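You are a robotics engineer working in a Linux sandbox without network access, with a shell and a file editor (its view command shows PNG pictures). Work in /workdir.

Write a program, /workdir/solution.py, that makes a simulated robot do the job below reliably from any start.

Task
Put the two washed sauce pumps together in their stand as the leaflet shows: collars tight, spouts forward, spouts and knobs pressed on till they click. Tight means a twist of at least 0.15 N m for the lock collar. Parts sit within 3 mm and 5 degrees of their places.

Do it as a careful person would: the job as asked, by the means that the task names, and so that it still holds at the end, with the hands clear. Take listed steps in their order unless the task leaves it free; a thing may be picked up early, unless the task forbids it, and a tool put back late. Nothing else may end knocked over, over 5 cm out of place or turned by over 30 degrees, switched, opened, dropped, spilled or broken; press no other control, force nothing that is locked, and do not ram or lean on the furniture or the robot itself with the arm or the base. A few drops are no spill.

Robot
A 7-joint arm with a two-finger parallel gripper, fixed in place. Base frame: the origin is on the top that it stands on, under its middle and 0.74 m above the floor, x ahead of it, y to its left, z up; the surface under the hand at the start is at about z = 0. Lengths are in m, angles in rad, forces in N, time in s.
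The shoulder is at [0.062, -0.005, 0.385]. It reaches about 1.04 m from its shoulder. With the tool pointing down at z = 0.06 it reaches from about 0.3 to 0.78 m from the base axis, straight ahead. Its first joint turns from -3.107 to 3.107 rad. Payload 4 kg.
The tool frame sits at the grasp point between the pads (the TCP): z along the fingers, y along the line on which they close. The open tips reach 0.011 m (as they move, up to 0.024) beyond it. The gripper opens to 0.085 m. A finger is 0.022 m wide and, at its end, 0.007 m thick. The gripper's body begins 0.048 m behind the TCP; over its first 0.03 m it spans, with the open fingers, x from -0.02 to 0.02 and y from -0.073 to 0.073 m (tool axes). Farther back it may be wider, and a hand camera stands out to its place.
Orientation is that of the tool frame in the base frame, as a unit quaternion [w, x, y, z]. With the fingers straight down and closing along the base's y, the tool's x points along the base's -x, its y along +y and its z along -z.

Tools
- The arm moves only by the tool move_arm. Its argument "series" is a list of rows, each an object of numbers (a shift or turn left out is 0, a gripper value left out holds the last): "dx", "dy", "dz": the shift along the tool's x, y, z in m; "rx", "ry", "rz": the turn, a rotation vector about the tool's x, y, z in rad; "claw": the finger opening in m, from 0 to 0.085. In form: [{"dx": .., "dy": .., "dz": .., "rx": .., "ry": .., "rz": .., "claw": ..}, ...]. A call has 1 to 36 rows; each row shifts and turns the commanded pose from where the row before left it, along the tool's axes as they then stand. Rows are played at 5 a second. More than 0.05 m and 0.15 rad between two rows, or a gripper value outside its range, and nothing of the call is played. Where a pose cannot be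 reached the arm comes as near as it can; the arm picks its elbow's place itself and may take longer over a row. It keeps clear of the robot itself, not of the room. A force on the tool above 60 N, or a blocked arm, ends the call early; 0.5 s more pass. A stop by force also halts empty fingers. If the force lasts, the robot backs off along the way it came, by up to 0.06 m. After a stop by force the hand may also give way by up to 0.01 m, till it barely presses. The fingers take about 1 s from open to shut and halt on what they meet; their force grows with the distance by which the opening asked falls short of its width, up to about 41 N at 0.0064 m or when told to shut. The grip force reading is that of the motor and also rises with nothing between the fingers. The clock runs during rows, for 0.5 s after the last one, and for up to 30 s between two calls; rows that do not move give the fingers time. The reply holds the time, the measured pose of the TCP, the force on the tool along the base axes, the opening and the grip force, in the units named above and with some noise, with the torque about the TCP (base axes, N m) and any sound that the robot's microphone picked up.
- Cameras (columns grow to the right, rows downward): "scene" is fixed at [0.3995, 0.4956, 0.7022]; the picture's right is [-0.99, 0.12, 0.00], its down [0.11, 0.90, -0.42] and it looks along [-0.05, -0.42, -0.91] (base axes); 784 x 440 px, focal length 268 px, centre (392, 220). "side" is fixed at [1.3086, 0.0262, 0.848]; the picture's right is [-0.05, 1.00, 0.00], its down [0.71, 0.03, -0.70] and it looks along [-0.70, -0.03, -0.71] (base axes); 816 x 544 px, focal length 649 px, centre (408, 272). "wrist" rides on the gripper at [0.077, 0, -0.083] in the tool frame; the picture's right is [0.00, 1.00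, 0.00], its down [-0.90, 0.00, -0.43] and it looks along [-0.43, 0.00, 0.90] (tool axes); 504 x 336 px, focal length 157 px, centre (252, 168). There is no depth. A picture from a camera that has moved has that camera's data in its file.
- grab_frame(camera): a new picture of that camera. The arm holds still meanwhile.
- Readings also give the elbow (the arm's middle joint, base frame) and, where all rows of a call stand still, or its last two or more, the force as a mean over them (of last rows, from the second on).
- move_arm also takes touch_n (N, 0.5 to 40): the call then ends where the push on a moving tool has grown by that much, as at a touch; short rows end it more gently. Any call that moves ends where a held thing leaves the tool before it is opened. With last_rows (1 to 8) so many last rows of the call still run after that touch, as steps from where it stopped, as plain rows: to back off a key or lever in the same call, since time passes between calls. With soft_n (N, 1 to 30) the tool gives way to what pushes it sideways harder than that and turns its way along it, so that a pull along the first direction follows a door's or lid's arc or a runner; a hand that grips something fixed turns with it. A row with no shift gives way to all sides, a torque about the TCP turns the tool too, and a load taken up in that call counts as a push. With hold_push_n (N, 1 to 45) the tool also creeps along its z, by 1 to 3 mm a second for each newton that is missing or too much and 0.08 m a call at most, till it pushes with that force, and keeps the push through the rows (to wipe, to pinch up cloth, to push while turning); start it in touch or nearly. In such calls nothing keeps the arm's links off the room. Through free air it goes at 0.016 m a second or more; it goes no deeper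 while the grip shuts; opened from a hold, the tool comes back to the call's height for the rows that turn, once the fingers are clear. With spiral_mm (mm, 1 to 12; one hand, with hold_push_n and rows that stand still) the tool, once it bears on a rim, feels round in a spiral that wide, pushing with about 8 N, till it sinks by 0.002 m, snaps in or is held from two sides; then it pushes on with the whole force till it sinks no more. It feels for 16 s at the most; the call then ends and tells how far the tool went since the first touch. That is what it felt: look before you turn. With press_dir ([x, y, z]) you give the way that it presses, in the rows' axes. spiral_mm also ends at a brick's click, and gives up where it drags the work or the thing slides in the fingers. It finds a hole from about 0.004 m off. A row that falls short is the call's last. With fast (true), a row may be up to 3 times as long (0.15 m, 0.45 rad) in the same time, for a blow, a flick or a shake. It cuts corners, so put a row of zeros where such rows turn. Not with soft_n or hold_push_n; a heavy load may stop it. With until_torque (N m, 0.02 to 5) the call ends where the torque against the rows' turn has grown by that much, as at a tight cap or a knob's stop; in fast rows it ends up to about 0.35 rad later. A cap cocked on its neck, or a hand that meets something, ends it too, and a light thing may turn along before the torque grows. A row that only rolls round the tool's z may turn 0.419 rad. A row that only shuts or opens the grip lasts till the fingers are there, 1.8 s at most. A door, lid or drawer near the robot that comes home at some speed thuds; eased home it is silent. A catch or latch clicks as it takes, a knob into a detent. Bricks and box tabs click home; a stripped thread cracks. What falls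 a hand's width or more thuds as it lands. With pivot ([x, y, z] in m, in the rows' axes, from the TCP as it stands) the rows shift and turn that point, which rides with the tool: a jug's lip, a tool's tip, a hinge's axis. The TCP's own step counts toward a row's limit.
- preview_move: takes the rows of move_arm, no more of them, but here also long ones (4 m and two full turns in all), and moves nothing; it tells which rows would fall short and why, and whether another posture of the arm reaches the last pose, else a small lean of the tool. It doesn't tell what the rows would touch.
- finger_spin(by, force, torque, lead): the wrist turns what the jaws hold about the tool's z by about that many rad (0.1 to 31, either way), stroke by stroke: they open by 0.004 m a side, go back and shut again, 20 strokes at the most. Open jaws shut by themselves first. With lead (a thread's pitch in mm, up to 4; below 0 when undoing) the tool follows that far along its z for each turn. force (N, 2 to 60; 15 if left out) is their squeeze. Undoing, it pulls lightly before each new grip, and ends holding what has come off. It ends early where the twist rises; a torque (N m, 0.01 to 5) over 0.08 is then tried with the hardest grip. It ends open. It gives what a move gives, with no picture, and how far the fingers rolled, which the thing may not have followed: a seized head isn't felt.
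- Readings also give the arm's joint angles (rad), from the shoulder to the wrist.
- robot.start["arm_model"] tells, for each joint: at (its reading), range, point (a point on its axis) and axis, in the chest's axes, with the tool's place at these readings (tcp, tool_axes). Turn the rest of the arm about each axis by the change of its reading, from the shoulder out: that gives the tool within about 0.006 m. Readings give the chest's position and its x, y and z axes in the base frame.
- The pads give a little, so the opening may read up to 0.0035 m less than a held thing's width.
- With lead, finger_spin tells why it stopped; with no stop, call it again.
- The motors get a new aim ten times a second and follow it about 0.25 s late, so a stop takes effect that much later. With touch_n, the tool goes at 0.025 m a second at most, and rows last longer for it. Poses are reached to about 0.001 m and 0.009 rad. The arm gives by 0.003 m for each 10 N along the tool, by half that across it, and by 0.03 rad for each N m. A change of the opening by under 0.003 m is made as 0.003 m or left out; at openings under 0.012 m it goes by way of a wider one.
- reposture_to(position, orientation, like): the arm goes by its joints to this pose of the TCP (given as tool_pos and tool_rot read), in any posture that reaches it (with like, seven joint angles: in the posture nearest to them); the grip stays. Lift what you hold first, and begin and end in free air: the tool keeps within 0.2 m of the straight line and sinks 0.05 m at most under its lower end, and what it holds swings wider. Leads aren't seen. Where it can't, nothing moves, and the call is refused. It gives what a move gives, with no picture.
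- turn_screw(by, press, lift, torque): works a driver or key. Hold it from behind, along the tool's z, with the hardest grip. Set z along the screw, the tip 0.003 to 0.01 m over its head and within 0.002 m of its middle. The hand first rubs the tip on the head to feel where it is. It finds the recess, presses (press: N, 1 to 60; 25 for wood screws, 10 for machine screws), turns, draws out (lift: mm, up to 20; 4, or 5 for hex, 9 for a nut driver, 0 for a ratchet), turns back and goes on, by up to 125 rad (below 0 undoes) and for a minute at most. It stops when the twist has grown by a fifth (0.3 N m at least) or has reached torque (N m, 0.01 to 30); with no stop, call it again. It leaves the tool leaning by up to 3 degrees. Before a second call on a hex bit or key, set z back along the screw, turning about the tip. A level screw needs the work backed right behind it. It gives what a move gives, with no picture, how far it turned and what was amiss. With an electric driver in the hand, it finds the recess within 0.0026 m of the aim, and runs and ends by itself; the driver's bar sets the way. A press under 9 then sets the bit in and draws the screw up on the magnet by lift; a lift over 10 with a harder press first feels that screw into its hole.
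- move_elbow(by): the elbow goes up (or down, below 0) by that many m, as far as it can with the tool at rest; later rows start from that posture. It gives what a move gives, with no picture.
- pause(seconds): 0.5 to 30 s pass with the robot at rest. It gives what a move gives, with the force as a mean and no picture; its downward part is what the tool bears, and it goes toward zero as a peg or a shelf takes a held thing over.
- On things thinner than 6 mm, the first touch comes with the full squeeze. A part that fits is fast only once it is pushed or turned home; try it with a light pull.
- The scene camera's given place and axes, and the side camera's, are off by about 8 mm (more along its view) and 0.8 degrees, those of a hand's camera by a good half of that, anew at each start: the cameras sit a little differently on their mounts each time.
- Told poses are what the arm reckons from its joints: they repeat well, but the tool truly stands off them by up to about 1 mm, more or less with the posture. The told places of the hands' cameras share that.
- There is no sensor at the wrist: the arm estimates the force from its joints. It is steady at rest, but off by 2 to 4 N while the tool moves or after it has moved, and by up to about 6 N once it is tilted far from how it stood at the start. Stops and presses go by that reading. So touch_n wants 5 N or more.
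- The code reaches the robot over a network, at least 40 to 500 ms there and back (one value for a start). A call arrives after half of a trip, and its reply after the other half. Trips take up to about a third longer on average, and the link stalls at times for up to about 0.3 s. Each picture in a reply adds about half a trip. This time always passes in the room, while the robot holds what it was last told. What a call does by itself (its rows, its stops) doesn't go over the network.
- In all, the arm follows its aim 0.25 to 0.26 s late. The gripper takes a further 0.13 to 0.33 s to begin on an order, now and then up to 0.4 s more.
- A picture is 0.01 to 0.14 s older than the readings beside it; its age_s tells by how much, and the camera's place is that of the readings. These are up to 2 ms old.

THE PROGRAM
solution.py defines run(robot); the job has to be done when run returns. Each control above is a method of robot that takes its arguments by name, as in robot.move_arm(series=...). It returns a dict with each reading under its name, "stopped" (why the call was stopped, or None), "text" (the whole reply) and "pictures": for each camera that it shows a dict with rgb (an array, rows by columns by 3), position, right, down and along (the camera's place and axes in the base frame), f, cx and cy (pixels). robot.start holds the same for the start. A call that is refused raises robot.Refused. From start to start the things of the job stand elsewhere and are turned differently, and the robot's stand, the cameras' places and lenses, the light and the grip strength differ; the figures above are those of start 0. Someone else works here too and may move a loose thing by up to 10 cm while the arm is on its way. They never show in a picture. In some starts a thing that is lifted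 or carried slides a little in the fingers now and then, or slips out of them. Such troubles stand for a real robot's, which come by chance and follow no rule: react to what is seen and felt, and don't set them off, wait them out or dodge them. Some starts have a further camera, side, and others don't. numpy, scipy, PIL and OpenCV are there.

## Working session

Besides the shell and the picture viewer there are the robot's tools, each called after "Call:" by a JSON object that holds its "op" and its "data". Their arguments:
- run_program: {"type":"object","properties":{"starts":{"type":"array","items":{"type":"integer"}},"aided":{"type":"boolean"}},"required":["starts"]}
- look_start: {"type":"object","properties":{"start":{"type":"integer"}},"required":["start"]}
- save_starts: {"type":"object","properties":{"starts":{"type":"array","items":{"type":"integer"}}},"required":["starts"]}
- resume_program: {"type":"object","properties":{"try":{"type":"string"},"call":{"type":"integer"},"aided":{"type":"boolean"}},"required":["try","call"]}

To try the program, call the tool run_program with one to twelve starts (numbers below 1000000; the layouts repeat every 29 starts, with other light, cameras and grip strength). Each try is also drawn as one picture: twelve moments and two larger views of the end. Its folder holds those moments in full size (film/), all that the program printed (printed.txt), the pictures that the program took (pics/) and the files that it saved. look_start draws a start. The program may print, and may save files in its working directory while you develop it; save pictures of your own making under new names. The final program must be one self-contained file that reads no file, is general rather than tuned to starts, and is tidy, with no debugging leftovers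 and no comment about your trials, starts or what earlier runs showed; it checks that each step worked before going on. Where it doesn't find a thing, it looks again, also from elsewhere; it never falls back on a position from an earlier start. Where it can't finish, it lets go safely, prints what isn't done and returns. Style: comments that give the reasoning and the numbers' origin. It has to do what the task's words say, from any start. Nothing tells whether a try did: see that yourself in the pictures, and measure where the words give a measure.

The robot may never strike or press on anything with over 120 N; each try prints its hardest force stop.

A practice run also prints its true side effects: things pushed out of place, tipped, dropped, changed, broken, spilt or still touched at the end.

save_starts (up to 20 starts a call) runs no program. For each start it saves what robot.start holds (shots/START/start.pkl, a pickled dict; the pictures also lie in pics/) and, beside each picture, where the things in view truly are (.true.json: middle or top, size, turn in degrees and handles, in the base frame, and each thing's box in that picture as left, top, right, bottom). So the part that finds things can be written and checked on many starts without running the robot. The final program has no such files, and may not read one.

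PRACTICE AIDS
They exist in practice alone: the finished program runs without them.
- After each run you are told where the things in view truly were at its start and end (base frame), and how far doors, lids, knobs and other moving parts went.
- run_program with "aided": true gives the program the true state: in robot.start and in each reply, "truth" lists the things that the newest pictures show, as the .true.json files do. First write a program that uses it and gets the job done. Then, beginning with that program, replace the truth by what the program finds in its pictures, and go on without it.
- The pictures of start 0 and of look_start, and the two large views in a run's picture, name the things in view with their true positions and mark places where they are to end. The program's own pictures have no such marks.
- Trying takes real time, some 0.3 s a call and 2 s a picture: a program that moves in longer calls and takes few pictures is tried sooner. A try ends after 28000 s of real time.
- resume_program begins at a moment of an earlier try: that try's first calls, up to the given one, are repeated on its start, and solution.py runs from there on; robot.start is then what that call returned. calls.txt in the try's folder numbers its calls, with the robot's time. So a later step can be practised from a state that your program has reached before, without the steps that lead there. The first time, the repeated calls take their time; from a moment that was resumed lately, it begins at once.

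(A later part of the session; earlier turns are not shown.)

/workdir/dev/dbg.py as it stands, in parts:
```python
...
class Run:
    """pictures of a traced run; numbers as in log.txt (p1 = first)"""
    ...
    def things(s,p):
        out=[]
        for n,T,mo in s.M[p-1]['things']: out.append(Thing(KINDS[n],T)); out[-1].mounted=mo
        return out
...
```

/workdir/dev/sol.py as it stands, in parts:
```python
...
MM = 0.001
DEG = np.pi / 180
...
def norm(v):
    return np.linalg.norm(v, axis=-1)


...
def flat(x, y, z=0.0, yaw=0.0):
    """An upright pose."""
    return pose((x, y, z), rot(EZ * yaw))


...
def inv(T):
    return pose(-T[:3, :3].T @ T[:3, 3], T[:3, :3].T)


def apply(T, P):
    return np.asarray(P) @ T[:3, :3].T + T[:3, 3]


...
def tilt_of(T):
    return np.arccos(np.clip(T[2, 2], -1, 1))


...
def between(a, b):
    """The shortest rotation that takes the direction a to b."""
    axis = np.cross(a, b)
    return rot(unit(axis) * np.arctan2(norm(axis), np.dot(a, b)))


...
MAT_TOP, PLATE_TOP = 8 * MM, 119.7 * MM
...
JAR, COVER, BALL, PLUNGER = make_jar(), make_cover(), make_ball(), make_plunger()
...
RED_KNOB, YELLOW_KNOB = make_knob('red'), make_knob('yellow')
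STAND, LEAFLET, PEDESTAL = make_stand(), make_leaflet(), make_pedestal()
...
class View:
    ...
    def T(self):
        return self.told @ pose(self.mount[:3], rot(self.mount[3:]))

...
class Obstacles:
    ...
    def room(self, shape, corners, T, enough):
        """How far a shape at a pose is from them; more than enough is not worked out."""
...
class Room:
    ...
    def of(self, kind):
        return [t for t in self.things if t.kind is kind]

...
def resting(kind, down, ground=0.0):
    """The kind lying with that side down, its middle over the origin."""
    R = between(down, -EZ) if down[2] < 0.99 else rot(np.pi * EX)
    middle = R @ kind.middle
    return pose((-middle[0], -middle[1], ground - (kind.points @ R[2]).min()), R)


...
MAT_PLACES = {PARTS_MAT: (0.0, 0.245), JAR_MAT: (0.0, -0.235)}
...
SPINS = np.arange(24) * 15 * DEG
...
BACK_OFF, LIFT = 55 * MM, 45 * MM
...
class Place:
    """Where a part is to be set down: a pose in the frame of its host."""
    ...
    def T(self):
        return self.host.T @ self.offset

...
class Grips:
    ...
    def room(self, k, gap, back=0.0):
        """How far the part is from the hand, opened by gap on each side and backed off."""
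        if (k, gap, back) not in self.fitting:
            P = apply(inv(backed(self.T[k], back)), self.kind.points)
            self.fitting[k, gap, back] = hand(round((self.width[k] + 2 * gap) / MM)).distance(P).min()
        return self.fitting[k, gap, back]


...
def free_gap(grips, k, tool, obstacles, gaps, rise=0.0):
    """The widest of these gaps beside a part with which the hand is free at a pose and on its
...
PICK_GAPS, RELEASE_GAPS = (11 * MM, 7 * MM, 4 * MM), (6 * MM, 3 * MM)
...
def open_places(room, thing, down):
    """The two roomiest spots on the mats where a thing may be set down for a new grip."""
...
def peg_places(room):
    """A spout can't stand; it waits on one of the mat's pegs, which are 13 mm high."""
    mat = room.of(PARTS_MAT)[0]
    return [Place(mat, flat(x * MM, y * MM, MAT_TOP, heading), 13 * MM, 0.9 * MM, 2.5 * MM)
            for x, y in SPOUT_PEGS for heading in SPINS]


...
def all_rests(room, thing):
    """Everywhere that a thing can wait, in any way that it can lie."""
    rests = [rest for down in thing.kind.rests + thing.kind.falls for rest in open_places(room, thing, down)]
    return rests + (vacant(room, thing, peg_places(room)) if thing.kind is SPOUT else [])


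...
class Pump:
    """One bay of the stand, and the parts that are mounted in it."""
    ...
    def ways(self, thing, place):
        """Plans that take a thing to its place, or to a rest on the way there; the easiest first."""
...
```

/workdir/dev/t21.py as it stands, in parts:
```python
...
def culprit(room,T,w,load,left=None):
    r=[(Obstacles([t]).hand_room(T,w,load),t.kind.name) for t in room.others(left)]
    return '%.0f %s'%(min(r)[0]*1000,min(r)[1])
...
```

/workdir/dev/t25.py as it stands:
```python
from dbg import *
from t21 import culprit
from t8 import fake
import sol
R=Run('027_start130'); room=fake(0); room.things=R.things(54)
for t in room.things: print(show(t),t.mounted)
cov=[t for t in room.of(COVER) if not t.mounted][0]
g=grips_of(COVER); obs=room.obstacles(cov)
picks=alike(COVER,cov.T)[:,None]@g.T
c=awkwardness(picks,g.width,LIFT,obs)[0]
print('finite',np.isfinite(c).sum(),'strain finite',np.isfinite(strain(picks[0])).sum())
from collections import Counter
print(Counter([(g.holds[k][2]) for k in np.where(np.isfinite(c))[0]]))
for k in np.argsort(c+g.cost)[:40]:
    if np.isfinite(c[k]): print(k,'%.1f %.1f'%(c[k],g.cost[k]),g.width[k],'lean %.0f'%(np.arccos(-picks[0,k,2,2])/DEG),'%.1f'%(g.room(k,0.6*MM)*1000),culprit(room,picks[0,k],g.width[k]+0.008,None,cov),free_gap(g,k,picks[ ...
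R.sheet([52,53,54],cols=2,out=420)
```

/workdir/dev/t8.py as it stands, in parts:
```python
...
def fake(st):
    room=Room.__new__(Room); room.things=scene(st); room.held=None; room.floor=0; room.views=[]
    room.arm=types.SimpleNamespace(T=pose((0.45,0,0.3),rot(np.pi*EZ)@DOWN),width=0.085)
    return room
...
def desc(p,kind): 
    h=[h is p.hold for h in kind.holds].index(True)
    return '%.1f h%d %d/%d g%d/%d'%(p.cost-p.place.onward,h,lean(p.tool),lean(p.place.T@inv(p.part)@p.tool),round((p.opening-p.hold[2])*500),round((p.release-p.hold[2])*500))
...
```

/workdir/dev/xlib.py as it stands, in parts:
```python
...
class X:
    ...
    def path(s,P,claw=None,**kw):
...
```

View /tmp/a.png

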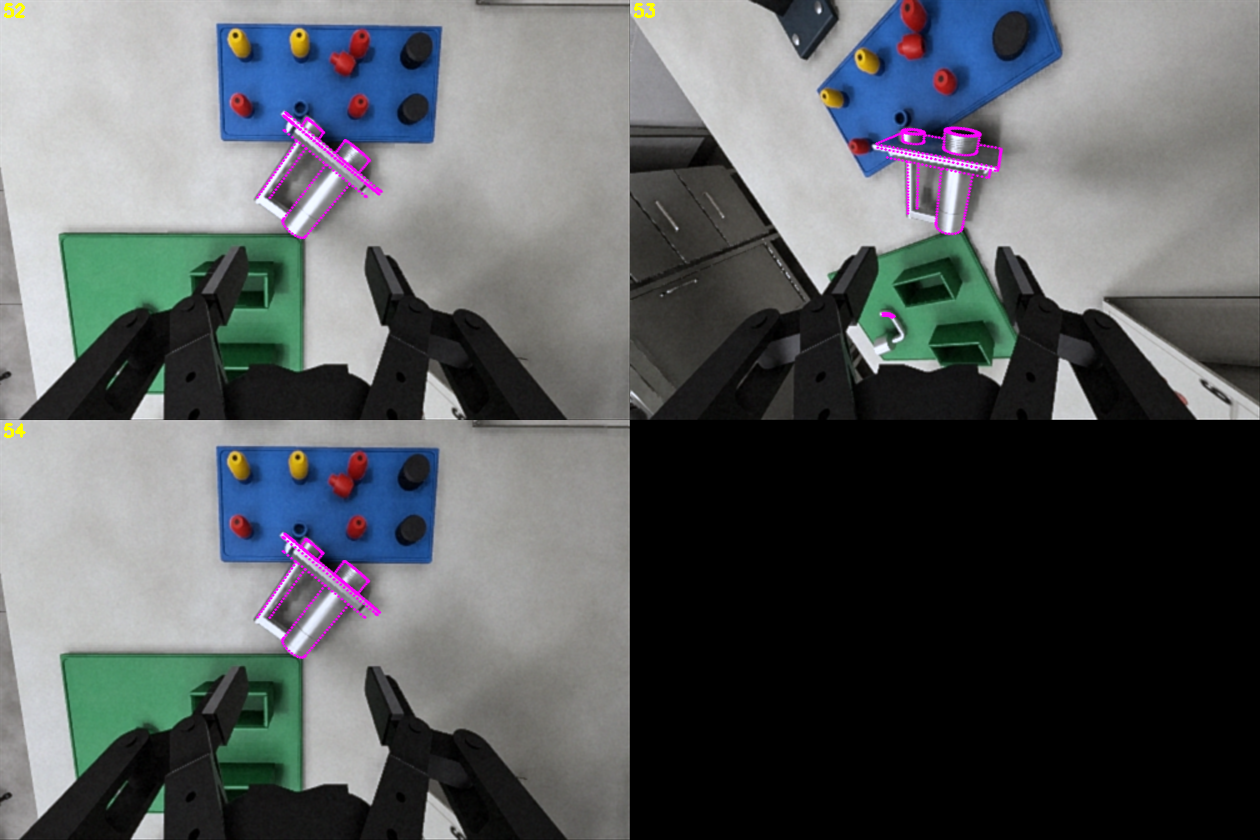

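```bash
cd /workdir && cat >> dev/t25.py <<'E'
print('-----')
n=0
for k in np.argsort(c+g.cost):
    if np.isfinite(c[k]) and g.room(k,0.6*MM)>=0:
        fg=free_gap(g,k,picks[0,k],obs,PICK_GAPS,LIFT)
        n+=1
        if n<25 or fg: print('>',k,'%.1f %.1f'%(c[k],g.cost[k]),g.width[k],'lean %.0f'%(np.arccos(-picks[0,k,2,2])/DEG),'%.1f'%(g.room(k,0.6*MM)*1000),culprit(room,picks[0,k],g.width[k]+0.008,None,cov),fg)
print(n)
E
cd dev && python3 t25.py | sed -n '/-----/,$p' | head -70; sed -n 70,82p ../runs/027_start130/moves.txt
```

```text
-----
> 14018 0.7 3.0 0.033 lean 27 0.6 10 ball 0.011
> 13970 0.7 3.0 0.033 lean 27 0.6 16 ball 0.011
> 13994 0.7 3.0 0.033 lean 27 0.6 13 ball 0.011
> 13851 0.5 3.2 0.033 lean 23 0.6 10 ball 0.011
> 13875 0.5 3.2 0.033 lean 23 0.6 7 ball 0.011
> 13899 0.5 3.2 0.033 lean 23 0.6 4 ball 0.011
> 14210 0.7 3.2 0.033 lean 27 0.6 10 ball 0.011
> 14162 0.7 3.2 0.033 lean 27 0.6 14 ball 0.011
> 14186 0.7 3.2 0.033 lean 27 0.6 13 ball 0.011
> 14234 0.7 3.2 0.033 lean 27 0.6 6 ball 0.011
> 18638 1.0 3.0 0.033 lean 27 0.6 16 ball 0.011
> 18662 1.0 3.0 0.033 lean 27 0.6 13 ball 0.011
> 18686 1.0 3.0 0.033 lean 27 0.6 10 ball 0.011
> 14019 1.0 3.0 0.033 lean 33 0.6 4 ball 0.011
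> 13971 1.0 3.0 0.033 lean 33 0.6 9 ball 0.011
> 13995 1.0 3.0 0.033 lean 33 0.6 7 ball 0.011
> 13946 0.7 3.4 0.033 lean 27 0.6 18 ball 0.011
> 13850 0.9 3.2 0.033 lean 13 0.6 17 ball 0.011
> 13610 1.1 3.0 0.033 lean 13 0.6 18 ball 0.011
> 13827 0.5 3.6 0.033 lean 23 0.6 12 ball 0.011
> 13874 0.9 3.2 0.033 lean 13 0.6 14 ball 0.011
> 13634 1.1 3.0 0.033 lean 13 0.6 15 ball 0.011
> 18734 0.9 3.2 0.033 lean 27 0.6 14 ball 0.011
> 18758 0.9 3.2 0.033 lean 27 0.6 13 ball 0.011
> 18782 0.9 3.2 0.033 lean 27 0.6 10 ball 0.011
> 18806 0.9 3.2 0.033 lean 27 0.6 6 ball 0.011
> 13898 1.0 3.2 0.033 lean 13 0.6 10 ball 0.011
> 14187 1.0 3.2 0.033 lean 33 0.6 6 ball 0.011
> 14211 1.0 3.2 0.033 lean 33 0.6 4 ball 0.011
> 14163 1.0 3.2 0.033 lean 33 0.6 8 ball 0.011
> 18639 1.2 3.0 0.033 lean 33 0.6 9 ball 0.011
> 18663 1.2 3.0 0.033 lean 33 0.6 7 ball 0.011
> 18687 1.2 3.0 0.033 lean 33 0.6 4 ball 0.011
> 13612 1.2 3.0 0.033 lean 37 0.6 6 ball 0.011
> 18614 1.0 3.4 0.033 lean 27 0.6 18 ball 0.011
> 19094 1.2 3.2 0.033 lean 13 0.6 17 ball 0.011
> 18974 1.4 3.0 0.033 lean 13 0.6 18 ball 0.011
> 18735 1.2 3.2 0.033 lean 33 0.6 8 ball 0.011
> 18759 1.2 3.2 0.033 lean 33 0.6 6 ball 0.011
> 18783 1.2 3.2 0.033 lean 33 0.6 4 ball 0.011
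> 13947 1.0 3.4 0.033 lean 33 0.6 11 ball 0.011
> 19118 1.2 3.2 0.033 lean 13 0.6 14 ball 0.011
> 18998 1.4 3.0 0.033 lean 13 0.6 15 ball 0.011
> 19142 1.2 3.2 0.033 lean 13 0.6 10 ball 0.011
> 13876 1.3 3.2 0.033 lean 37 0.6 2 ball 0.004
> 13852 1.3 3.2 0.033 lean 37 0.6 4 ball 0.011
> 13586 1.1 3.4 0.033 lean 13 0.6 18 ball 0.011
> 13826 0.9 3.6 0.033 lean 13 0.6 18 ball 0.011
> 18615 1.2 3.4 0.033 lean 33 0.6 11 ball 0.011
> 14138 0.7 4.0 0.033 lean 27 0.6 16 ball 0.011
> 14354 1.6 3.0 0.033 lean 42 0.6 12 ball 0.011
> 14330 1.6 3.0 0.033 lean 42 0.6 14 ball 0.011
> 19143 1.4 3.2 0.033 lean 23 0.6 4 ball 0.011
> 19119 1.4 3.2 0.033 lean 23 0.6 7 ball 0.011
> 19095 1.4 3.2 0.033 lean 23 0.6 10 ball 0.011
> 13588 1.2 3.4 0.033 lean 37 0.6 7 ball 0.011
> 13996 1.7 3.0 0.033 lean 44 0.6 2 ball 0.004
> 13972 1.7 3.0 0.033 lean 44 0.6 4 ball 0.011
> 13563 0.5 4.2 0.033 lean 23 0.4 15 ball 0.011
> 19070 1.1 3.6 0.033 lean 13 0.6 18 ball 0.011
> 18950 1.4 3.4 0.033 lean 13 0.6 18 ball 0.011
> 14306 1.6 3.1 0.033 lean 42 0.6 16 ball 0.011
> 14570 1.7 3.2 0.033 lean 42 0.6 11 ball 0.011
> 14594 1.7 3.2 0.033 lean 42 0.6 10 ball 0.011
> 14188 1.7 3.2 0.033 lean 44 0.6 1 ball 0.004
> 14164 1.7 3.2 0.033 lean 44 0.6 3 ball 0.007
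> 13828 1.3 3.6 0.033 lean 37 0.6 6 ball 0.011
> 18710 0.9 4.0 0.033 lean 27 0.6 16 ball 0.011
> 13922 0.7 4.3 0.033 lean 27 0.6 18 ball 0.011
118 189.8 pause 0 {'seconds': 0.5} [494.4 -260.7 102.5] F [0.7, 1.3, -1.5] w26.0 e0.62   
121 192.2 move_arm 6  [445.2 -259.6 109.1] F [-0.3, -0.5, -1.6] w26.0 e0.70   
122 193.3 pause 0 {'seconds': 0.5} [444.8 -259.9 109.0] F [-0.5, -0.9, -1.7] w26.0 e0.70   
125 198.0 move_arm 9  [452.5 -328.4 88.7] F [-0.2, -0.2, -0.1] w51.9 e0.64   
126 199.2 pause 0 {'seconds': 0.5} [452.7 -328.0 89.1] F [-0.1, -0.1, 0.1] w51.9 e0.64   
128 203.0 move_arm 14 {'touch_n': 11} [450.4 -328.6 34.6] F [-1.0, -0.5, 1.2] w51.9 e0.60   
129 203.8 move_arm 1  [450.1 -328.9 34.5] F [-0.2, -0.2, 1.4] w51.9 e0.60   
130 204.7 move_arm 1  [450.8 -328.9 35.3] F [0.1, 0.3, 0.1] w51.9 e0.61   
131 205.6 move_arm 1  [450.7 -328.9 34.1] F [-0.6, 0.9, 0.7] w51.9 e0.60   
132 207.3 move_arm 1  [450.8 -328.9 34.3] F [0.2, 0.6, 0.7] w30.0 e0.60   
133 208.9 move_arm 5  [450.5 -329.0 79.2] F [-0.6, 1.4, -1.2] w30.0 e0.64   
134 214.8 move_arm 26  [408.3 -554.7 77.2] F [0.3, 0.9, -0.4] w30.0 e0.54   
135 216.0 pause 0 {'seconds': 0.5} [408.3 -554.7 76.8] F [0.6, 0.8, -0.4] w30.0 e0.54   Exception ignored on flushing sys.stdout:
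BrokenPipeError: [Errno 32] Broken pipe
```

```bash
cd /workdir && cat src/h_survey.py src/g_find.py; sed -n 36,48p runs/027_start130/moves.txt
```

```text
# ---------------------------------------------------------------------------
# The survey: one look over the whole bench.
# ---------------------------------------------------------------------------

# The patch of the table that the job takes up, in the stand's frame.
BENCH = (-0.33, -0.56), (0.27, 0.58)


def locate_bench(room):
    """The stand's frame, roughly: from the first pictures, or else by looking round."""
    arm = room.arm
    views = [View(picture, told_pose(picture), np.zeros(6), *((arm.T, arm.width) if name == 'wrist' else ()))
             for name, picture in arm.robot.start['pictures'].items()]
    arm.follow([shifted(arm.T, EZ * max(0.34 - arm.T[2, 3], 0.01))], 0.085)
    for bearing in (0, 45, -45, 90, -90, None):
        frame, share = find_bench(views)
        if share > 0.3:
            return frame
        if bearing is not None:
            views.append(room.look_at(rot(bearing * DEG * EZ) @ EX * 0.5, 0.45))
    raise Trouble('the two green mats were not found')


def look_over(room, frame, distance):
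    """Two rows of pictures, a fifth of a metre apart, so that each spot shows in several."""
    ys = np.linspace(-0.42, 0.42, 5) * (-1 if apply(inv(frame), room.arm.T[:3, 3])[1] > 0 else 1)
    stops = [(0.08, y, EX) for y in ys] + [(-0.13, y, EY * np.sign(y + 0.01)) for y in ys[::-1]]
    views = []
    for x, y, lean in stops:
        with contextlib.suppress(Trouble):
            views.append(room.look_at(apply(frame, (x, y, 0)), distance, frame[:3, :3] @ (EZ + 0.35 * lean)))
    return views


def missing_parts(room):
    return {kind: count - len(room.of(kind)) for kind, count in KIT.items() if len(room.of(kind)) < count}


def search_bench(room, frame, views, fallen=False):
    """Add the parts that are still missing, where these pictures show them."""
    sweep = Sweep(views, frame, *BENCH, 3 * MM)
    room.things += find_parts(sweep, room.others(), missing_parts(room), fallen)


def read_labels(stand, views):
    """Turn the stand's frame to face the way that its labels do; gives the y of the bay with the
    red label. The labels are 80 by 20 mm, halfway up the bays' front walls."""
    def share(colour, x, y):
        P = apply(stand.T, [(x * 63.5 * MM, (y * BAY_PITCH / 2 + along) * MM, z * MM)
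                            for along in range(-24, 25, 4) for z in range(18, 35, 4)])
        shown = [(view, P[view.shows(P, [stand])]) for view in views]
        return max([view.at(view.mask(colour), view.project(Q)[None]).mean() for view, Q in shown
                    if len(Q) > 20], default=0)

    readings = {(x, y): share('red', x, y) + max(share('yellow', x, -y), share('orange', x, -y))
                for x in (1, -1) for y in (1, -1)}
    x, y = max(readings, key=readings.get)
    if readings[x, y] < 0.25:
        return None
    stand.T = stand.T @ turn(EZ, np.pi * (x < 0))
    return x * y * BAY_PITCH / 2 * MM


def survey(room):
    """Find everything, and which bay is for ketchup."""
    # Until the things are known, the hand keeps above the tallest, the leaflet (0.27 m).
    room.things, room.floor = [Thing(PEDESTAL, np.eye(4))], 0.285
    frame = locate_bench(room)
    views = look_over(room, frame, 0.39)
    find_pads(views)
    fixtures = find_fixtures(views, frame, room.arm.mount)
    if min(support(thing, views, fixtures)[0] for thing in fixtures) < 0.33:
        views += look_over(room, fixtures[0].T, 0.45)
        fixtures = find_fixtures(views, frame, room.arm.mount)
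    stand = fixtures[0]
    room.things += fixtures + find_neighbours(views, stand)
    search_bench(room, stand.T, views)
    # A part that wasn't found may be in the way; a jar or a plunger is up to 0.15 m high.
    room.floor = 0.15 * bool(missing_parts(room))
    # Near pictures with the hand turned all round lay bare how the camera is mounted.
    start = room.arm.chart()
    rolls = np.array([60, 140, 220, 300])[::1 if start[3] < np.pi else -1] * DEG
    bearing = to_chart(pose(stand.middle, DOWN))[1]
    near = []
    for roll in rolls:
        side = rot((bearing + roll) * EZ) @ -EX
        near.append(room.look_at(stand.middle, 0.19, EZ + 0.4 * side, target=stand, side=side))
    near.append(room.look_at(stand.middle, 0.22, stand.T[:3, :3] @ (EZ + EX), target=stand))
    level = fixtures[:3] + [t for t in room.things if t.kind in (COLLAR, RING) and tilt_of(t.T) < DEG]
    for thing in level:
        thing.views = views + near
    calibrate(room.arm.mount, level, room.things, COARSE + (1.5, 1.5))
    ketchup = read_labels(stand, near)
    if ketchup is None:
        near.append(room.look_at(stand.middle, 0.22, stand.T[:3, :3] @ (EZ - EX), target=stand))
        ketchup = read_labels(stand, near + views)
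    if ketchup is None:
        raise Trouble("the stand's labels could not be read")
    if missing_parts(room):
        search_bench(room, stand.T, look_over(room, stand.T, 0.28))
    room.ketchup, room.floor = ketchup, 0.0


# ---------------------------------------------------------------------------
# Finding things anywhere on the table.
# ---------------------------------------------------------------------------

class Sweep:
    """Pictures laid onto level planes over a patch of the table. What lies in such a plane
    falls onto the same cells from every point of view; the rest is smeared out."""

    def __init__(self, views, frame, low, high, cell):
        self.views, self.frame, self.low, self.cell = views, frame, np.array(low), cell
        self.size = tuple(np.ceil((np.array(high) - low) / cell).astype(int))
        x, y = np.meshgrid(*(np.arange(n) * cell for n in self.size))
        self.x, self.y = (x + low[0]).astype(np.float32), (y + low[1]).astype(np.float32)
        self.layers = {}

    def _laid(self, z, source):
        """Each picture's source on the plane, with a weight that favours near, steep sight."""
        to_frame = np.array([[self.cell, 0, self.low[0]], [0, self.cell, self.low[1]],
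                             [0, 0, z], [0, 0, 1]])
        for view in self.views:
            lens = np.array([[view.f, 0, view.centre[0]], [0, view.f, view.centre[1]], [0, 0, 1]])
            H = lens @ (inv(view.T) @ self.frame @ to_frame)[:3]
            eye = apply(inv(self.frame), view.T[:3, 3]).tolist()
            rise = eye[2] - z
            weight = rise ** 4 / ((self.x - eye[0]) ** 2 + (self.y - eye[1]) ** 2 + rise ** 2) ** 3
            ahead = cv2.warpPerspective(view.clear(), H, self.size, flags=cv2.WARP_INVERSE_MAP)
            depth = (inv(view.T) @ self.frame)[2].tolist()
            weight *= ahead * (depth[0] * self.x + depth[1] * self.y + depth[2] * z + depth[3] > 0)
            yield weight, cv2.warpPerspective(source(view), H, self.size, borderMode=cv2.BORDER_REPLICATE,
                                              flags=cv2.WARP_INVERSE_MAP | cv2.INTER_LINEAR)

    def colour(self, name, z):
        total, weights = 0, 0.05
        for weight, mask in self._laid(z, lambda view: view.mask(name)):
            total, weights = total + weight * mask, weights + weight
        return total / weights

    def edges(self, level, heading):
        """Evidence of an edge in a plane (levels are 6 mm apart) along one of 12 headings."""
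        if level not in self.layers:
            total, weights = 0, 0.3
            for weight, image in self._laid(level * 6 * MM, lambda view: view.image):
                gx, gy = (cv2.Sobel(image, -1, *order, ksize=1) for order in ((1, 0), (0, 1)))
                xx, yy, xy = (cv2.transform(v, np.ones((1, 3))) for v in (gx * gx, gy * gy, gx * gy))
                # Twice the gradient's angle, so that dark on light counts like light on dark.
                # It saturates at 25 grey levels, and clutter of all headings cancels out.
                scale = weight / (xx + yy + 25 ** 2)
                total, weights = total + np.dstack([(yy - xx) * scale, -2 * xy * scale]), weights + weight
            self.layers[level] = cv2.GaussianBlur(total / weights[..., None], (0, 0), 0.6)
        if (level, heading) not in self.layers:
            twice = 2 * heading * np.pi / 12
            along = np.array([[np.cos(twice), np.sin(twice)]])
            self.layers[level, heading] = cv2.transform(self.layers[level], along)
        return self.layers[level, heading]

    def match(self, kind, T):
        """For each cell, how well the kind's edges fit with the pose T moved there."""
        eye = apply(inv(T), EZ * 5)
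        P, tangent, _ = kind.edges(eye, T[2, :3])
        shown = ~kind.hides(P, eye)
        P, tangent = apply(T, P[shown]), unit(tangent[shown]) @ T[:3, :3].T
        level = np.abs(tangent[:, 2]) < 0.7
        keys = np.c_[P[:, :2] / self.cell, P[:, 2] / (6 * MM),
                     np.arctan2(tangent[:, 1], tangent[:, 0]) * 12 / np.pi][level].round().astype(int)
        keys = keys[::max(1, len(keys) // 70)]
        total = np.zeros(self.size[::-1], np.float32)
        for x, y, z, heading in keys:
            there = np.s_[max(y, 0):min(y, 0) or None, max(x, 0):min(x, 0) or None]
            here = np.s_[max(-y, 0):min(-y, 0) or None, max(-x, 0):min(-x, 0) or None]
            total[here] += self.edges(max(z, 0), heading % 12)[there]
        return total / len(keys)

    def place(self, row, column):
        return self.frame @ flat(self.x[row, column], self.y[row, column])

    def best(self, kind, T, headings, count=1, bonus=0.0):
        """Scores and poses of the best matches, with the pose T turned to any of these headings.
        bonus is added to each cell's score."""
        score, which = np.full(self.size[::-1], -9.0), np.zeros(self.size[::-1])
        for heading in headings:
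            match = self.match(kind, flat(0, 0, 0, heading) @ T) + bonus
            which[match > score] = heading
            score = np.maximum(score, match)
        rows, columns = np.nonzero(score == cv2.dilate(score, np.ones((7, 7))))
        cells = sorted(zip(rows, columns), key=lambda cell: -score[cell])[:count]
        return [(score[cell], self.place(*cell) @ flat(0, 0, 0, which[cell]) @ T) for cell in cells]

    def covers(self, point):
        cell = (apply(inv(self.frame), point)[:2] - self.low) / self.cell
        return (cell > 0).all() and (cell < self.size).all()

    def only_near(self, x, y, radius):
        return np.where(np.hypot(self.x - x, self.y - y) < radius, 0, -5)


def resting(kind, down, ground=0.0):
    """The kind lying with that side down, its middle over the origin."""
    R = between(down, -EZ) if down[2] < 0.99 else rot(np.pi * EX)
    middle = R @ kind.middle
    return pose((-middle[0], -middle[1], ground - (kind.points @ R[2]).min()), R)


# The mats' middles in the frame of the stand (x forward). They may lie some cm off these.
MAT_PLACES = {PARTS_MAT: (0.0, 0.245), JAR_MAT: (0.0, -0.235)}


def find_bench(views):
    """The stand's frame, roughly, from the two green mats at its sides; and the share of the
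    less visible mat that shows."""
    sweep = Sweep(views, np.eye(4), (-0.6, -1.1), (1.2, 1.1), 0.01)
    green = (sweep.colour('green', MAT_TOP) > 0.2).astype(np.float32)
    x, y = np.meshgrid(*[np.arange(-45, 46) * 0.01] * 2)
    best = (-1, None, 0)
    for yaw in np.arange(0, 360, 5) * DEG:
        ahead, left = np.cos(yaw) * x + np.sin(yaw) * y, np.cos(yaw) * y - np.sin(yaw) * x
        shares = []
        for place in MAT_PLACES.values():
            mat = (np.abs(ahead - place[0]) < MAT_HALF[0]) & (np.abs(left - place[1]) < MAT_HALF[1])
            shares.append(cv2.filter2D(green, -1, (mat / mat.sum()).astype(np.float32),
                                       borderType=cv2.BORDER_CONSTANT))
        # The stand faces the table's front, and so away from the robot.
        score = (shares[0] + shares[1]) * (np.cos(yaw) * sweep.x + np.sin(yaw) * sweep.y > 0)
        cell = np.unravel_index(score.argmax(), score.shape)
        if score[cell] > best[0]:
            best = (score[cell], sweep.place(*cell) @ flat(0, 0, 0, yaw), min(s[cell] for s in shares))
    return best[1:]


def find_fixtures(views, frame, mount):
    """The stand, the two mats and the leaflet. The camera's mount is fitted along with them."""
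    sweep = Sweep(views, frame, (-0.5, -0.5), (0.25, 0.5), 4 * MM)
    headings = np.arange(-12, 12.1, 1.5) * DEG
    fixtures = [Thing(kind, sweep.best(kind, np.eye(4), headings, 1, sweep.only_near(*at, 0.09))[0][1], views)
                for kind, at in {STAND: (0, 0), **MAT_PLACES}.items()]
    calibrate(mount, fixtures, fixtures, (8, 6, 5, 4, 4, 3, 3, 2, 2, 2, 1.5, 1.5))
    # The leaflet stands behind the stand and leans back by 31 degrees. Its foot can be mistaken
    # for other lines, so each guess is checked by all four edges in the board's own plane.
    sweep = Sweep(views, fixtures[0].T, (-0.55, -0.45), (0, 0.45), 4 * MM)
    behind, leaning = sweep.only_near(-0.24, 0, 0.16), up(6 * MM) @ turn(EY, 59 * DEG)
    guesses = [guess for heading in headings for guess in sweep.best(LEAFLET, leaning, [heading], 3, behind)]
    boards = []
    for _, T in sorted(guesses, key=lambda guess: -guess[0])[:30]:
        plane = Sweep(views, T, (-0.32, -0.36), (0.02, 0.36), 4 * MM)
        boards += plane.best(LEAFLET, np.eye(4), [0], 1, np.where(np.abs(plane.x) < 5 * MM, 0, -5))
    boards = [Thing(LEAFLET, T, views) for _, T in sorted(boards, key=lambda board: -board[0])[:6]]
    for board in boards:
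        fit(board, views, fixtures, spread(20, 2, 1, 3), (6, 6) + COARSE)
    return fixtures + [max(boards, key=lambda board: support(board, views, fixtures)[0])]


def find_neighbours(views, stand):
    """What stands round the job and must not be touched."""
    sweep = Sweep(views, stand.T, (-0.45, -0.75), (0.1, -0.35), 4 * MM)
    blue = cv2.blur(sweep.colour('blue', MAT_TOP), (60, 30))
    mat = Thing(BLUE_MAT, sweep.best(BLUE_MAT, np.eye(4), np.arange(-9, 10, 1.5) * DEG, 1, 2 * blue)[0][1])
    fit(mat, views, [], spread(5, 0.1, 0.1, 2), COARSE)
    return [Thing(SURROUNDINGS, stand.T)] + [mat] * (paint(mat, views, [], 'blue') > 0.25)


def ground_under(P, things, margin=0.0):
    """The height of the table under points, or of a mat if they are that far within its edge."""
    height = np.zeros(np.shape(P)[:-1])
    for mat in things:
        if mat.kind in MAT_PLACES:
            height[(np.abs(apply(inv(mat.T), P)[..., :2]) < MAT_HALF - margin).all(-1)] = MAT_TOP
    return height


def float_of(thing, others):
    """How far a thing is above the table and the mats; below 0 if it reaches into them."""
    P = apply(thing.T, thing.kind.points)
    return (P[:, 2] - ground_under(P, others, 2.5 * MM)).min()


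def distance_between(a, b):
    return b.kind.distance(apply(inv(b.T) @ a.T, a.kind.points)).min()


def overlap(a, b):
    """How deep two things reach into each other; below 0 if they are apart."""
    apart = norm(a.middle - b.middle)
    if apart > a.kind.radius + b.kind.radius + 0.01:
        return -0.01
    # Two that lie in the same place have no face within the other.
    return max(-distance_between(a, b), -distance_between(b, a), min(a.kind.radius, b.kind.radius) * 0.7 - apart)


def belief(thing, views, others):
    """How well pictures bear out a thing, by its edges and by its colour. A thing that is
    there gets 0.45 to 0.85; a chance fit on other things seldom gets over 0.4."""
    edges, share = support(thing, views, others)
    edges *= min(2 * share, 1)
    if thing.kind.colour is None:
        # Steel and white plastic mirror a little of a mat, but are never mostly green.
        return edges * min(2 - 2 * paint(thing, views, others, 'green'), 1)
    return np.sqrt(edges * max(paint(thing, views, others, thing.kind.colour), 0))


BELIEVED = 0.41


def turned(kind, T, R):
    """A pose after a rotation, in the base's axes, about the kind's middle."""
    middle = apply(T, kind.middle)
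    return pose(middle, R) @ pose(-middle) @ T


def nearest_rest(thing, rests):
    """Of these directions in a thing's frame, the one that points down most; in the base's axes."""
    return thing.T[:3, :3] @ max(rests, key=lambda rest: -thing.T[2, :3] @ rest)


def square_up(thing):
    """Give a round thing the spin in which its y axis is level. A ring has no top or bottom."""
    if thing.kind is BALL:
        thing.T = pose(thing.middle - BALL.middle)
    if thing.kind is RING and thing.T[2, 2] < 0:
        thing.T = turned(RING, thing.T, rot(np.pi * thing.T[:3, 0]))
    if thing.kind.turns == 0:
        thing.T = thing.T @ turn(EZ, np.arctan2(-thing.T[2, 1], -thing.T[2, 0]))


def lay_down(thing, others):
    """Let a thing sink and tip, in small steps, until it rests on the table and the mats."""
    for _ in range(5):
        P, centre = apply(thing.T, thing.kind.points), apply(thing.T, thing.kind.weight)
        rates = np.c_[np.ones(len(P)), np.cross(P - centre, EZ)[:, :2]]
        rise, *tip = linprog((1, 0, 0), -rates, P[:, 2] - ground_under(P, others, 2 * MM),
                             bounds=[(None, None)] + [(-5 * DEG, 5 * DEG)] * 2).x
        thing.T = pose(centre + rise * EZ, rot((*tip, 0))) @ pose(-centre) @ thing.T
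        if norm(tip) < DEG:
            return


def refine(thing, views, others):
    """Fit a loose thing, and give the belief in it. A small or thin one shows its height and lean
    only roughly; they are known from the way it rests, unless it clearly leans on something."""
    kind, planar = thing.kind, spread(6, 0.1, 0.1, 10)
    square_up(thing)
    level = Thing(kind, thing.T)
    fit(thing, views, others, spread(6, 4, 8, 10), COARSE)
    rating, thing.level = belief(thing, views, others), False
    if kind.radius < 30 * MM:
        level.T = turned(kind, level.T, between(nearest_rest(level, kind.rests + kind.falls), -EZ))
        P = apply(level.T, kind.points)
        ground = ground_under([thing.middle], others)[0] if P[:, 2].min() < 0.05 else PLATE_TOP
        level.T[2, 3] += ground - P[:, 2].min()
        fit(level, views, others, planar, COARSE)
    elif kind is SPOUT and tilt_of(level.T) > 60 * DEG and level.middle[2] < 0.05:
        for _ in range(2):
            lay_down(level, others)
            fit(level, views, others, planar, COARSE)
    elif kind is SPOUT:
        fit(level, views, others, spread(1.5, 1, 1, 5), COARSE)
    else:
        level = None
    if level and float_of(level, others) > -1.5 * MM and belief(level, views, others) > rating - 0.05:
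        thing.T, thing.level, rating = level.T, True, max(rating, belief(level, views, others))
    square_up(thing)
    return rating


def swivelled(kind, seat, views, others):
    """The pose on a seat that the pictures bear out best; a spout may point any way there."""
    if kind is not SPOUT or tilt_of(seat) > 10 * DEG:
        return seat
    things = [Thing(kind, seat @ turn(EZ, angle * DEG)) for angle in range(0, 360, 10)]
    for thing in things:
        fit(thing, views, others, spread(1, 0.7, 0.5, 6), (4, 2))
    return max(things, key=lambda thing: belief(thing, views, others)).T


def rate(kind, poses, views, others, rests):
    """Fit a thing from each of these poses, and from the twins of the best. Gives those that are
    upright or near one of the rests, with their ratings, the best first. A pose that only a fall brings
    about needs more proof."""
    def rated(T):
        thing = Thing(kind, T, views)
        rating = refine(thing, views, others)
        usual, unusual = (nearest_rest(thing, some)[2] for some in (kind.rests, rests))
        return rating - 0.06 * (unusual < usual) - 0.05 * (kind.radius < 30 * MM and not thing.level), thing

    found = sorted(map(rated, poses), key=lambda sighting: -sighting[0])
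    found += [rated(turned(kind, thing.T, rot(np.pi * thing.T[:3, :3] @ axis)))
              for _, thing in found[:4] for axis in kind.twins]
    found = [(rating, thing) for rating, thing in found if nearest_rest(thing, rests + [-EZ])[2] < -0.69]
    return sorted(found, key=lambda sighting: -sighting[0])


def guess(kind, sweep, others, bonus, ground, rests):
    """Poses in which the pictures may show a thing of that kind."""
    guesses = []
    for down in rests:
        T = resting(kind, down, ground)
        # Headings so close that the outline moves by 5 mm from one to the next.
        turns = kind.turns if abs(down[2]) > 0.99 else 1
        headings = np.arange(0, 2 * np.pi / turns, 5 * MM / kind.radius) if turns else [0]
        coloured = sweep.colour(kind.colour, apply(T, kind.middle)[2]) if kind.colour else 0
        found = sweep.best(kind, T, headings, 6, bonus + coloured)
        # The best two of each way to rest are always tried.
        guesses += [(score + (k < 2), T) for k, (score, T) in enumerate(found) if score > 0.1]
    poses = [T for _, T in sorted(guesses, key=lambda guess: -guess[0])[:14]]
    # Thin, shiny parts that stand in their seats on the mat show little in a level plane.
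    for mat in others:
        if mat.kind is PARTS_MAT and ground < 0.05:
            seats = [mat.T @ flat(x * MM, y * MM, MAT_TOP) for x, y in SEATS.get(kind, ())]
            poses += [swivelled(kind, T, sweep.views, others) for T in seats if sweep.covers(T[:3, 3])]
    return poses


def find_parts(sweep, known, wanted, fallen=False, ground=MAT_TOP / 2, hints=()):
    """Up to the wanted number of each kind, lying at about that height beside the known things.
    hints are further poses to try."""
    found = []
    # What lies on a blue mat belongs to another job.
    size = round(0.05 / sweep.cell)
    foreign = cv2.blur(sweep.colour('blue', MAT_TOP), (size, size)) > 0.25
    for kind, count in wanted.items():
        others = known + found
        taken = np.uint8(foreign & (kind not in (JAR, COVER)))
        for other in others:
            P = apply(inv(sweep.frame) @ other.T, other.kind.points)
            if other.kind not in (LEAFLET, PEDESTAL):
                P = P[np.abs(P[:, 2] - ground - 20 * MM) < 8 * MM]
            if len(P) and other.kind not in (*MAT_PLACES, SURROUNDINGS, COVER if ground > 0.05 else None):
                hull = cv2.convexHull(np.int32((P[:, :2] - sweep.low) / sweep.cell))
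                cv2.fillConvexPoly(taken, hull, 1)
        rests = kind.rests + kind.falls * fallen
        hinted = [swivelled(kind, T, sweep.views, others) for T in hints]
        poses = guess(kind, sweep, others, -5.0 * taken, ground, rests)
        for rating, thing in rate(kind, poses + hinted, sweep.views, others, rests):
            # A part that is still at a hinted pose may well be on a peg or a rod.
            stayed = any(norm(thing.middle - apply(T, kind.middle)) < 6 * MM for T in hinted)
            solid = [t for t in known + found if t.kind not in MAT_PLACES]
            if count and rating > BELIEVED and (stayed or (
                    all(overlap(thing, t) < min(5 * MM, kind.radius / 5) for t in solid)
                    and -7 * MM < float_of(thing, others) < ground + 8 * MM)):
                found.append(thing)
                count -= 1
    return found
71 122.9 move_arm 15  [264.7 -220.4 84.0] F [0.2, 0.1, 1.7] w35.6 e0.71   
72 124.1 pause 0 {'seconds': 0.5} [264.7 -220.4 84.1] F [0.0, 0.1, 1.9] w35.6 e0.71   
74 127.9 move_arm 14 {'touch_n': 11} [263.9 -220.2 29.2] F [0.2, -1.0, 0.5] w35.6 e0.65   
75 128.7 move_arm 1  [265.4 -221.0 29.7] F [0.4, 0.1, 0.6] w35.6 e0.65   
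76 129.6 move_arm 1  [264.2 -220.3 28.4] F [1.0, 0.0, 0.6] w35.6 e0.65   
77 130.5 move_arm 1  [265.2 -220.7 29.5] F [1.5, 0.2, 0.1] w35.6 e0.65   
78 132.2 move_arm 1  [265.1 -220.7 29.4] F [1.5, 0.0, 0.0] w0.0 e0.65   
79 133.8 move_arm 1  [265.2 -220.7 29.4] F [1.5, 0.0, 0.1] w36.0 e0.65   
80 135.5 move_arm 5  [264.6 -219.9 84.1] F [0.1, 0.8, -0.1] w36.0 e0.71   
82 143.0 move_arm 16  [295.9 -213.8 82.4] F [-0.9, 0.7, -0.1] w36.0 e0.70   
83 144.1 pause 0 {'seconds': 0.5} [295.9 -214.1 82.7] F [-0.6, 0.6, -0.4] w36.0 e0.70   
86 147.5 move_arm 11  [314.9 -203.6 129.9] F [1.9, 0.9, -0.2] w36.0 e0.70   
87 148.7 pause 0 {'seconds': 0.5} [315.0 -203.6 130.1] F [1.9, 0.9, -0.1] w36.0 e0.70   
```

```bash
cd /workdir && cat > dev/t26.py <<'E'
from dbg import *
from t8 import fake,desc
import sol,time
R=Run('027_start130'); room=fake(0); room.things=R.things(54)
stand=room.of(STAND)[0]
cov=[t for t in room.of(COVER) if not t.mounted][0]
print('rests',len(all_rests(room,cov)))
pump=Pump(room,stand,0.0488,RED_KNOB); pump.parts[JAR]=room.of(JAR)[1]
place=pump.place(COVER)
for n in range(4):
    t0=time.time(); p=next(pump.ways(cov,place),None); print(p and (desc(p,COVER),p.place.host.kind.name,np.round(apply(inv(stand.T),p.place.T[:3,3]),2),tilt_of(p.place.T)/DEG),time.time()-t0)
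    if not p or not p.place.onward: break
    cov.T=p.place.T
E
cd dev; python3 t26.py; cd ..
python3 - <<'E'
import sys; sys.path.insert(0,'/workdir/dev')
from sub import *
between('src/i_grasp.py','def open_places(','def peg_places(','''def open_places(room, thing, down):
    """Where a thing may be set down for a new grip: the roomiest spot on each mat, and a roomy
    one on the bare table that is in easy reach."""
    kind, others, stand = thing.kind, room.others(thing), room.of(STAND)[0]
    rest = resting(kind, np.array(down, float))
    wide = norm(apply(rest, kind.points)[:, :2]).max()
    headings = SPINS[:1] if kind.turns == 0 and abs(down[2]) > 0.99 else SPINS[::2]
    points = np.vstack([apply(t.T, t.kind.points) for t in others])
    places = []
    for host in [t for t in others if t.kind in MAT_PLACES] + [stand]:
        # In steps of 20 mm; on the table they end well short of its front edge and of other jobs.
        xs, ys, z = (range(-9, 9), range(-22, 24), 0.0) if host is stand else (range(-4, 6), range(-3, 4), MAT_TOP)
        spots = np.array([(0.02 * x, 0.02 * y, z) for x in xs for y in ys])
        world = apply(host.T, spots)[:, :2]
        clear = cKDTree(points[points[:, 2] > z + 2 * MM, :2]).query(world)[0] - wide
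        best = np.argmax(np.minimum(clear, 0.05) - 0.15 * np.abs(norm(world) - 0.48) if host is stand else clear)
        places += [Place(host, flat(*spots[best], heading) @ rest, slack=2 * MM * (kind.radius < 30 * MM),
                         onward=float(host is stand)) for heading in headings if clear[best] > 8 * MM]
    return places


''')
E
grep -n "onward" src/*.py; sed -n 1,40p dev/sub.py; python3 build.py; cd dev; python3 t26.py
```

```text
rests 0
None 1.944054365158081
src/i_grasp.py:27:    onward: float = 0.0   # if the part only waits here: the cost of the rest of the way
src/i_grasp.py:138:    cost[usable] = place.onward + awkwardness(shifted(place.T, EZ * place.slack) @ grips.T[usable],
src/i_grasp.py:261:            yield dataclasses.replace(rest, onward=rest.onward + REGRIP + cost.min(), goals=goals)
src/i_grasp.py:294:                         onward=float(host is stand)) for heading in headings if clear[best] > 8 * MM]
src/j_handle.py:281:                rests.append(dataclasses.replace(rest, onward=60 * max(0.12 - apart, 0)))
def sub(path,a,b,n=1):
    path='/workdir/src/'+path+'.py' if '/' not in path else path
    s=open(path).read(); assert s.count(a)>=1,(path,a); open(path,'w').write(s.replace(a,b) if n==0 else s.replace(a,b,n))
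def between(path,a,b,new):
    path='/workdir/src/'+path+'.py' if '/' not in path else path
    s=open(path).read(); i=s.index(a); j=s.index(b,i) if b else len(s); open(path,'w').write(s[:i]+new+s[j:])
rests 72
('4.3 h2 23/17 g11/6', 'stand', array([-0.01,  0.41,  0.02]), np.float64(80.90972307917768)) 3.9967918395996094
('9.7 h1 6/75 g4/6', 'jar', array([0.  , 0.05, 0.03]), np.float64(0.26507124971864027)) 2.4250648021698
```

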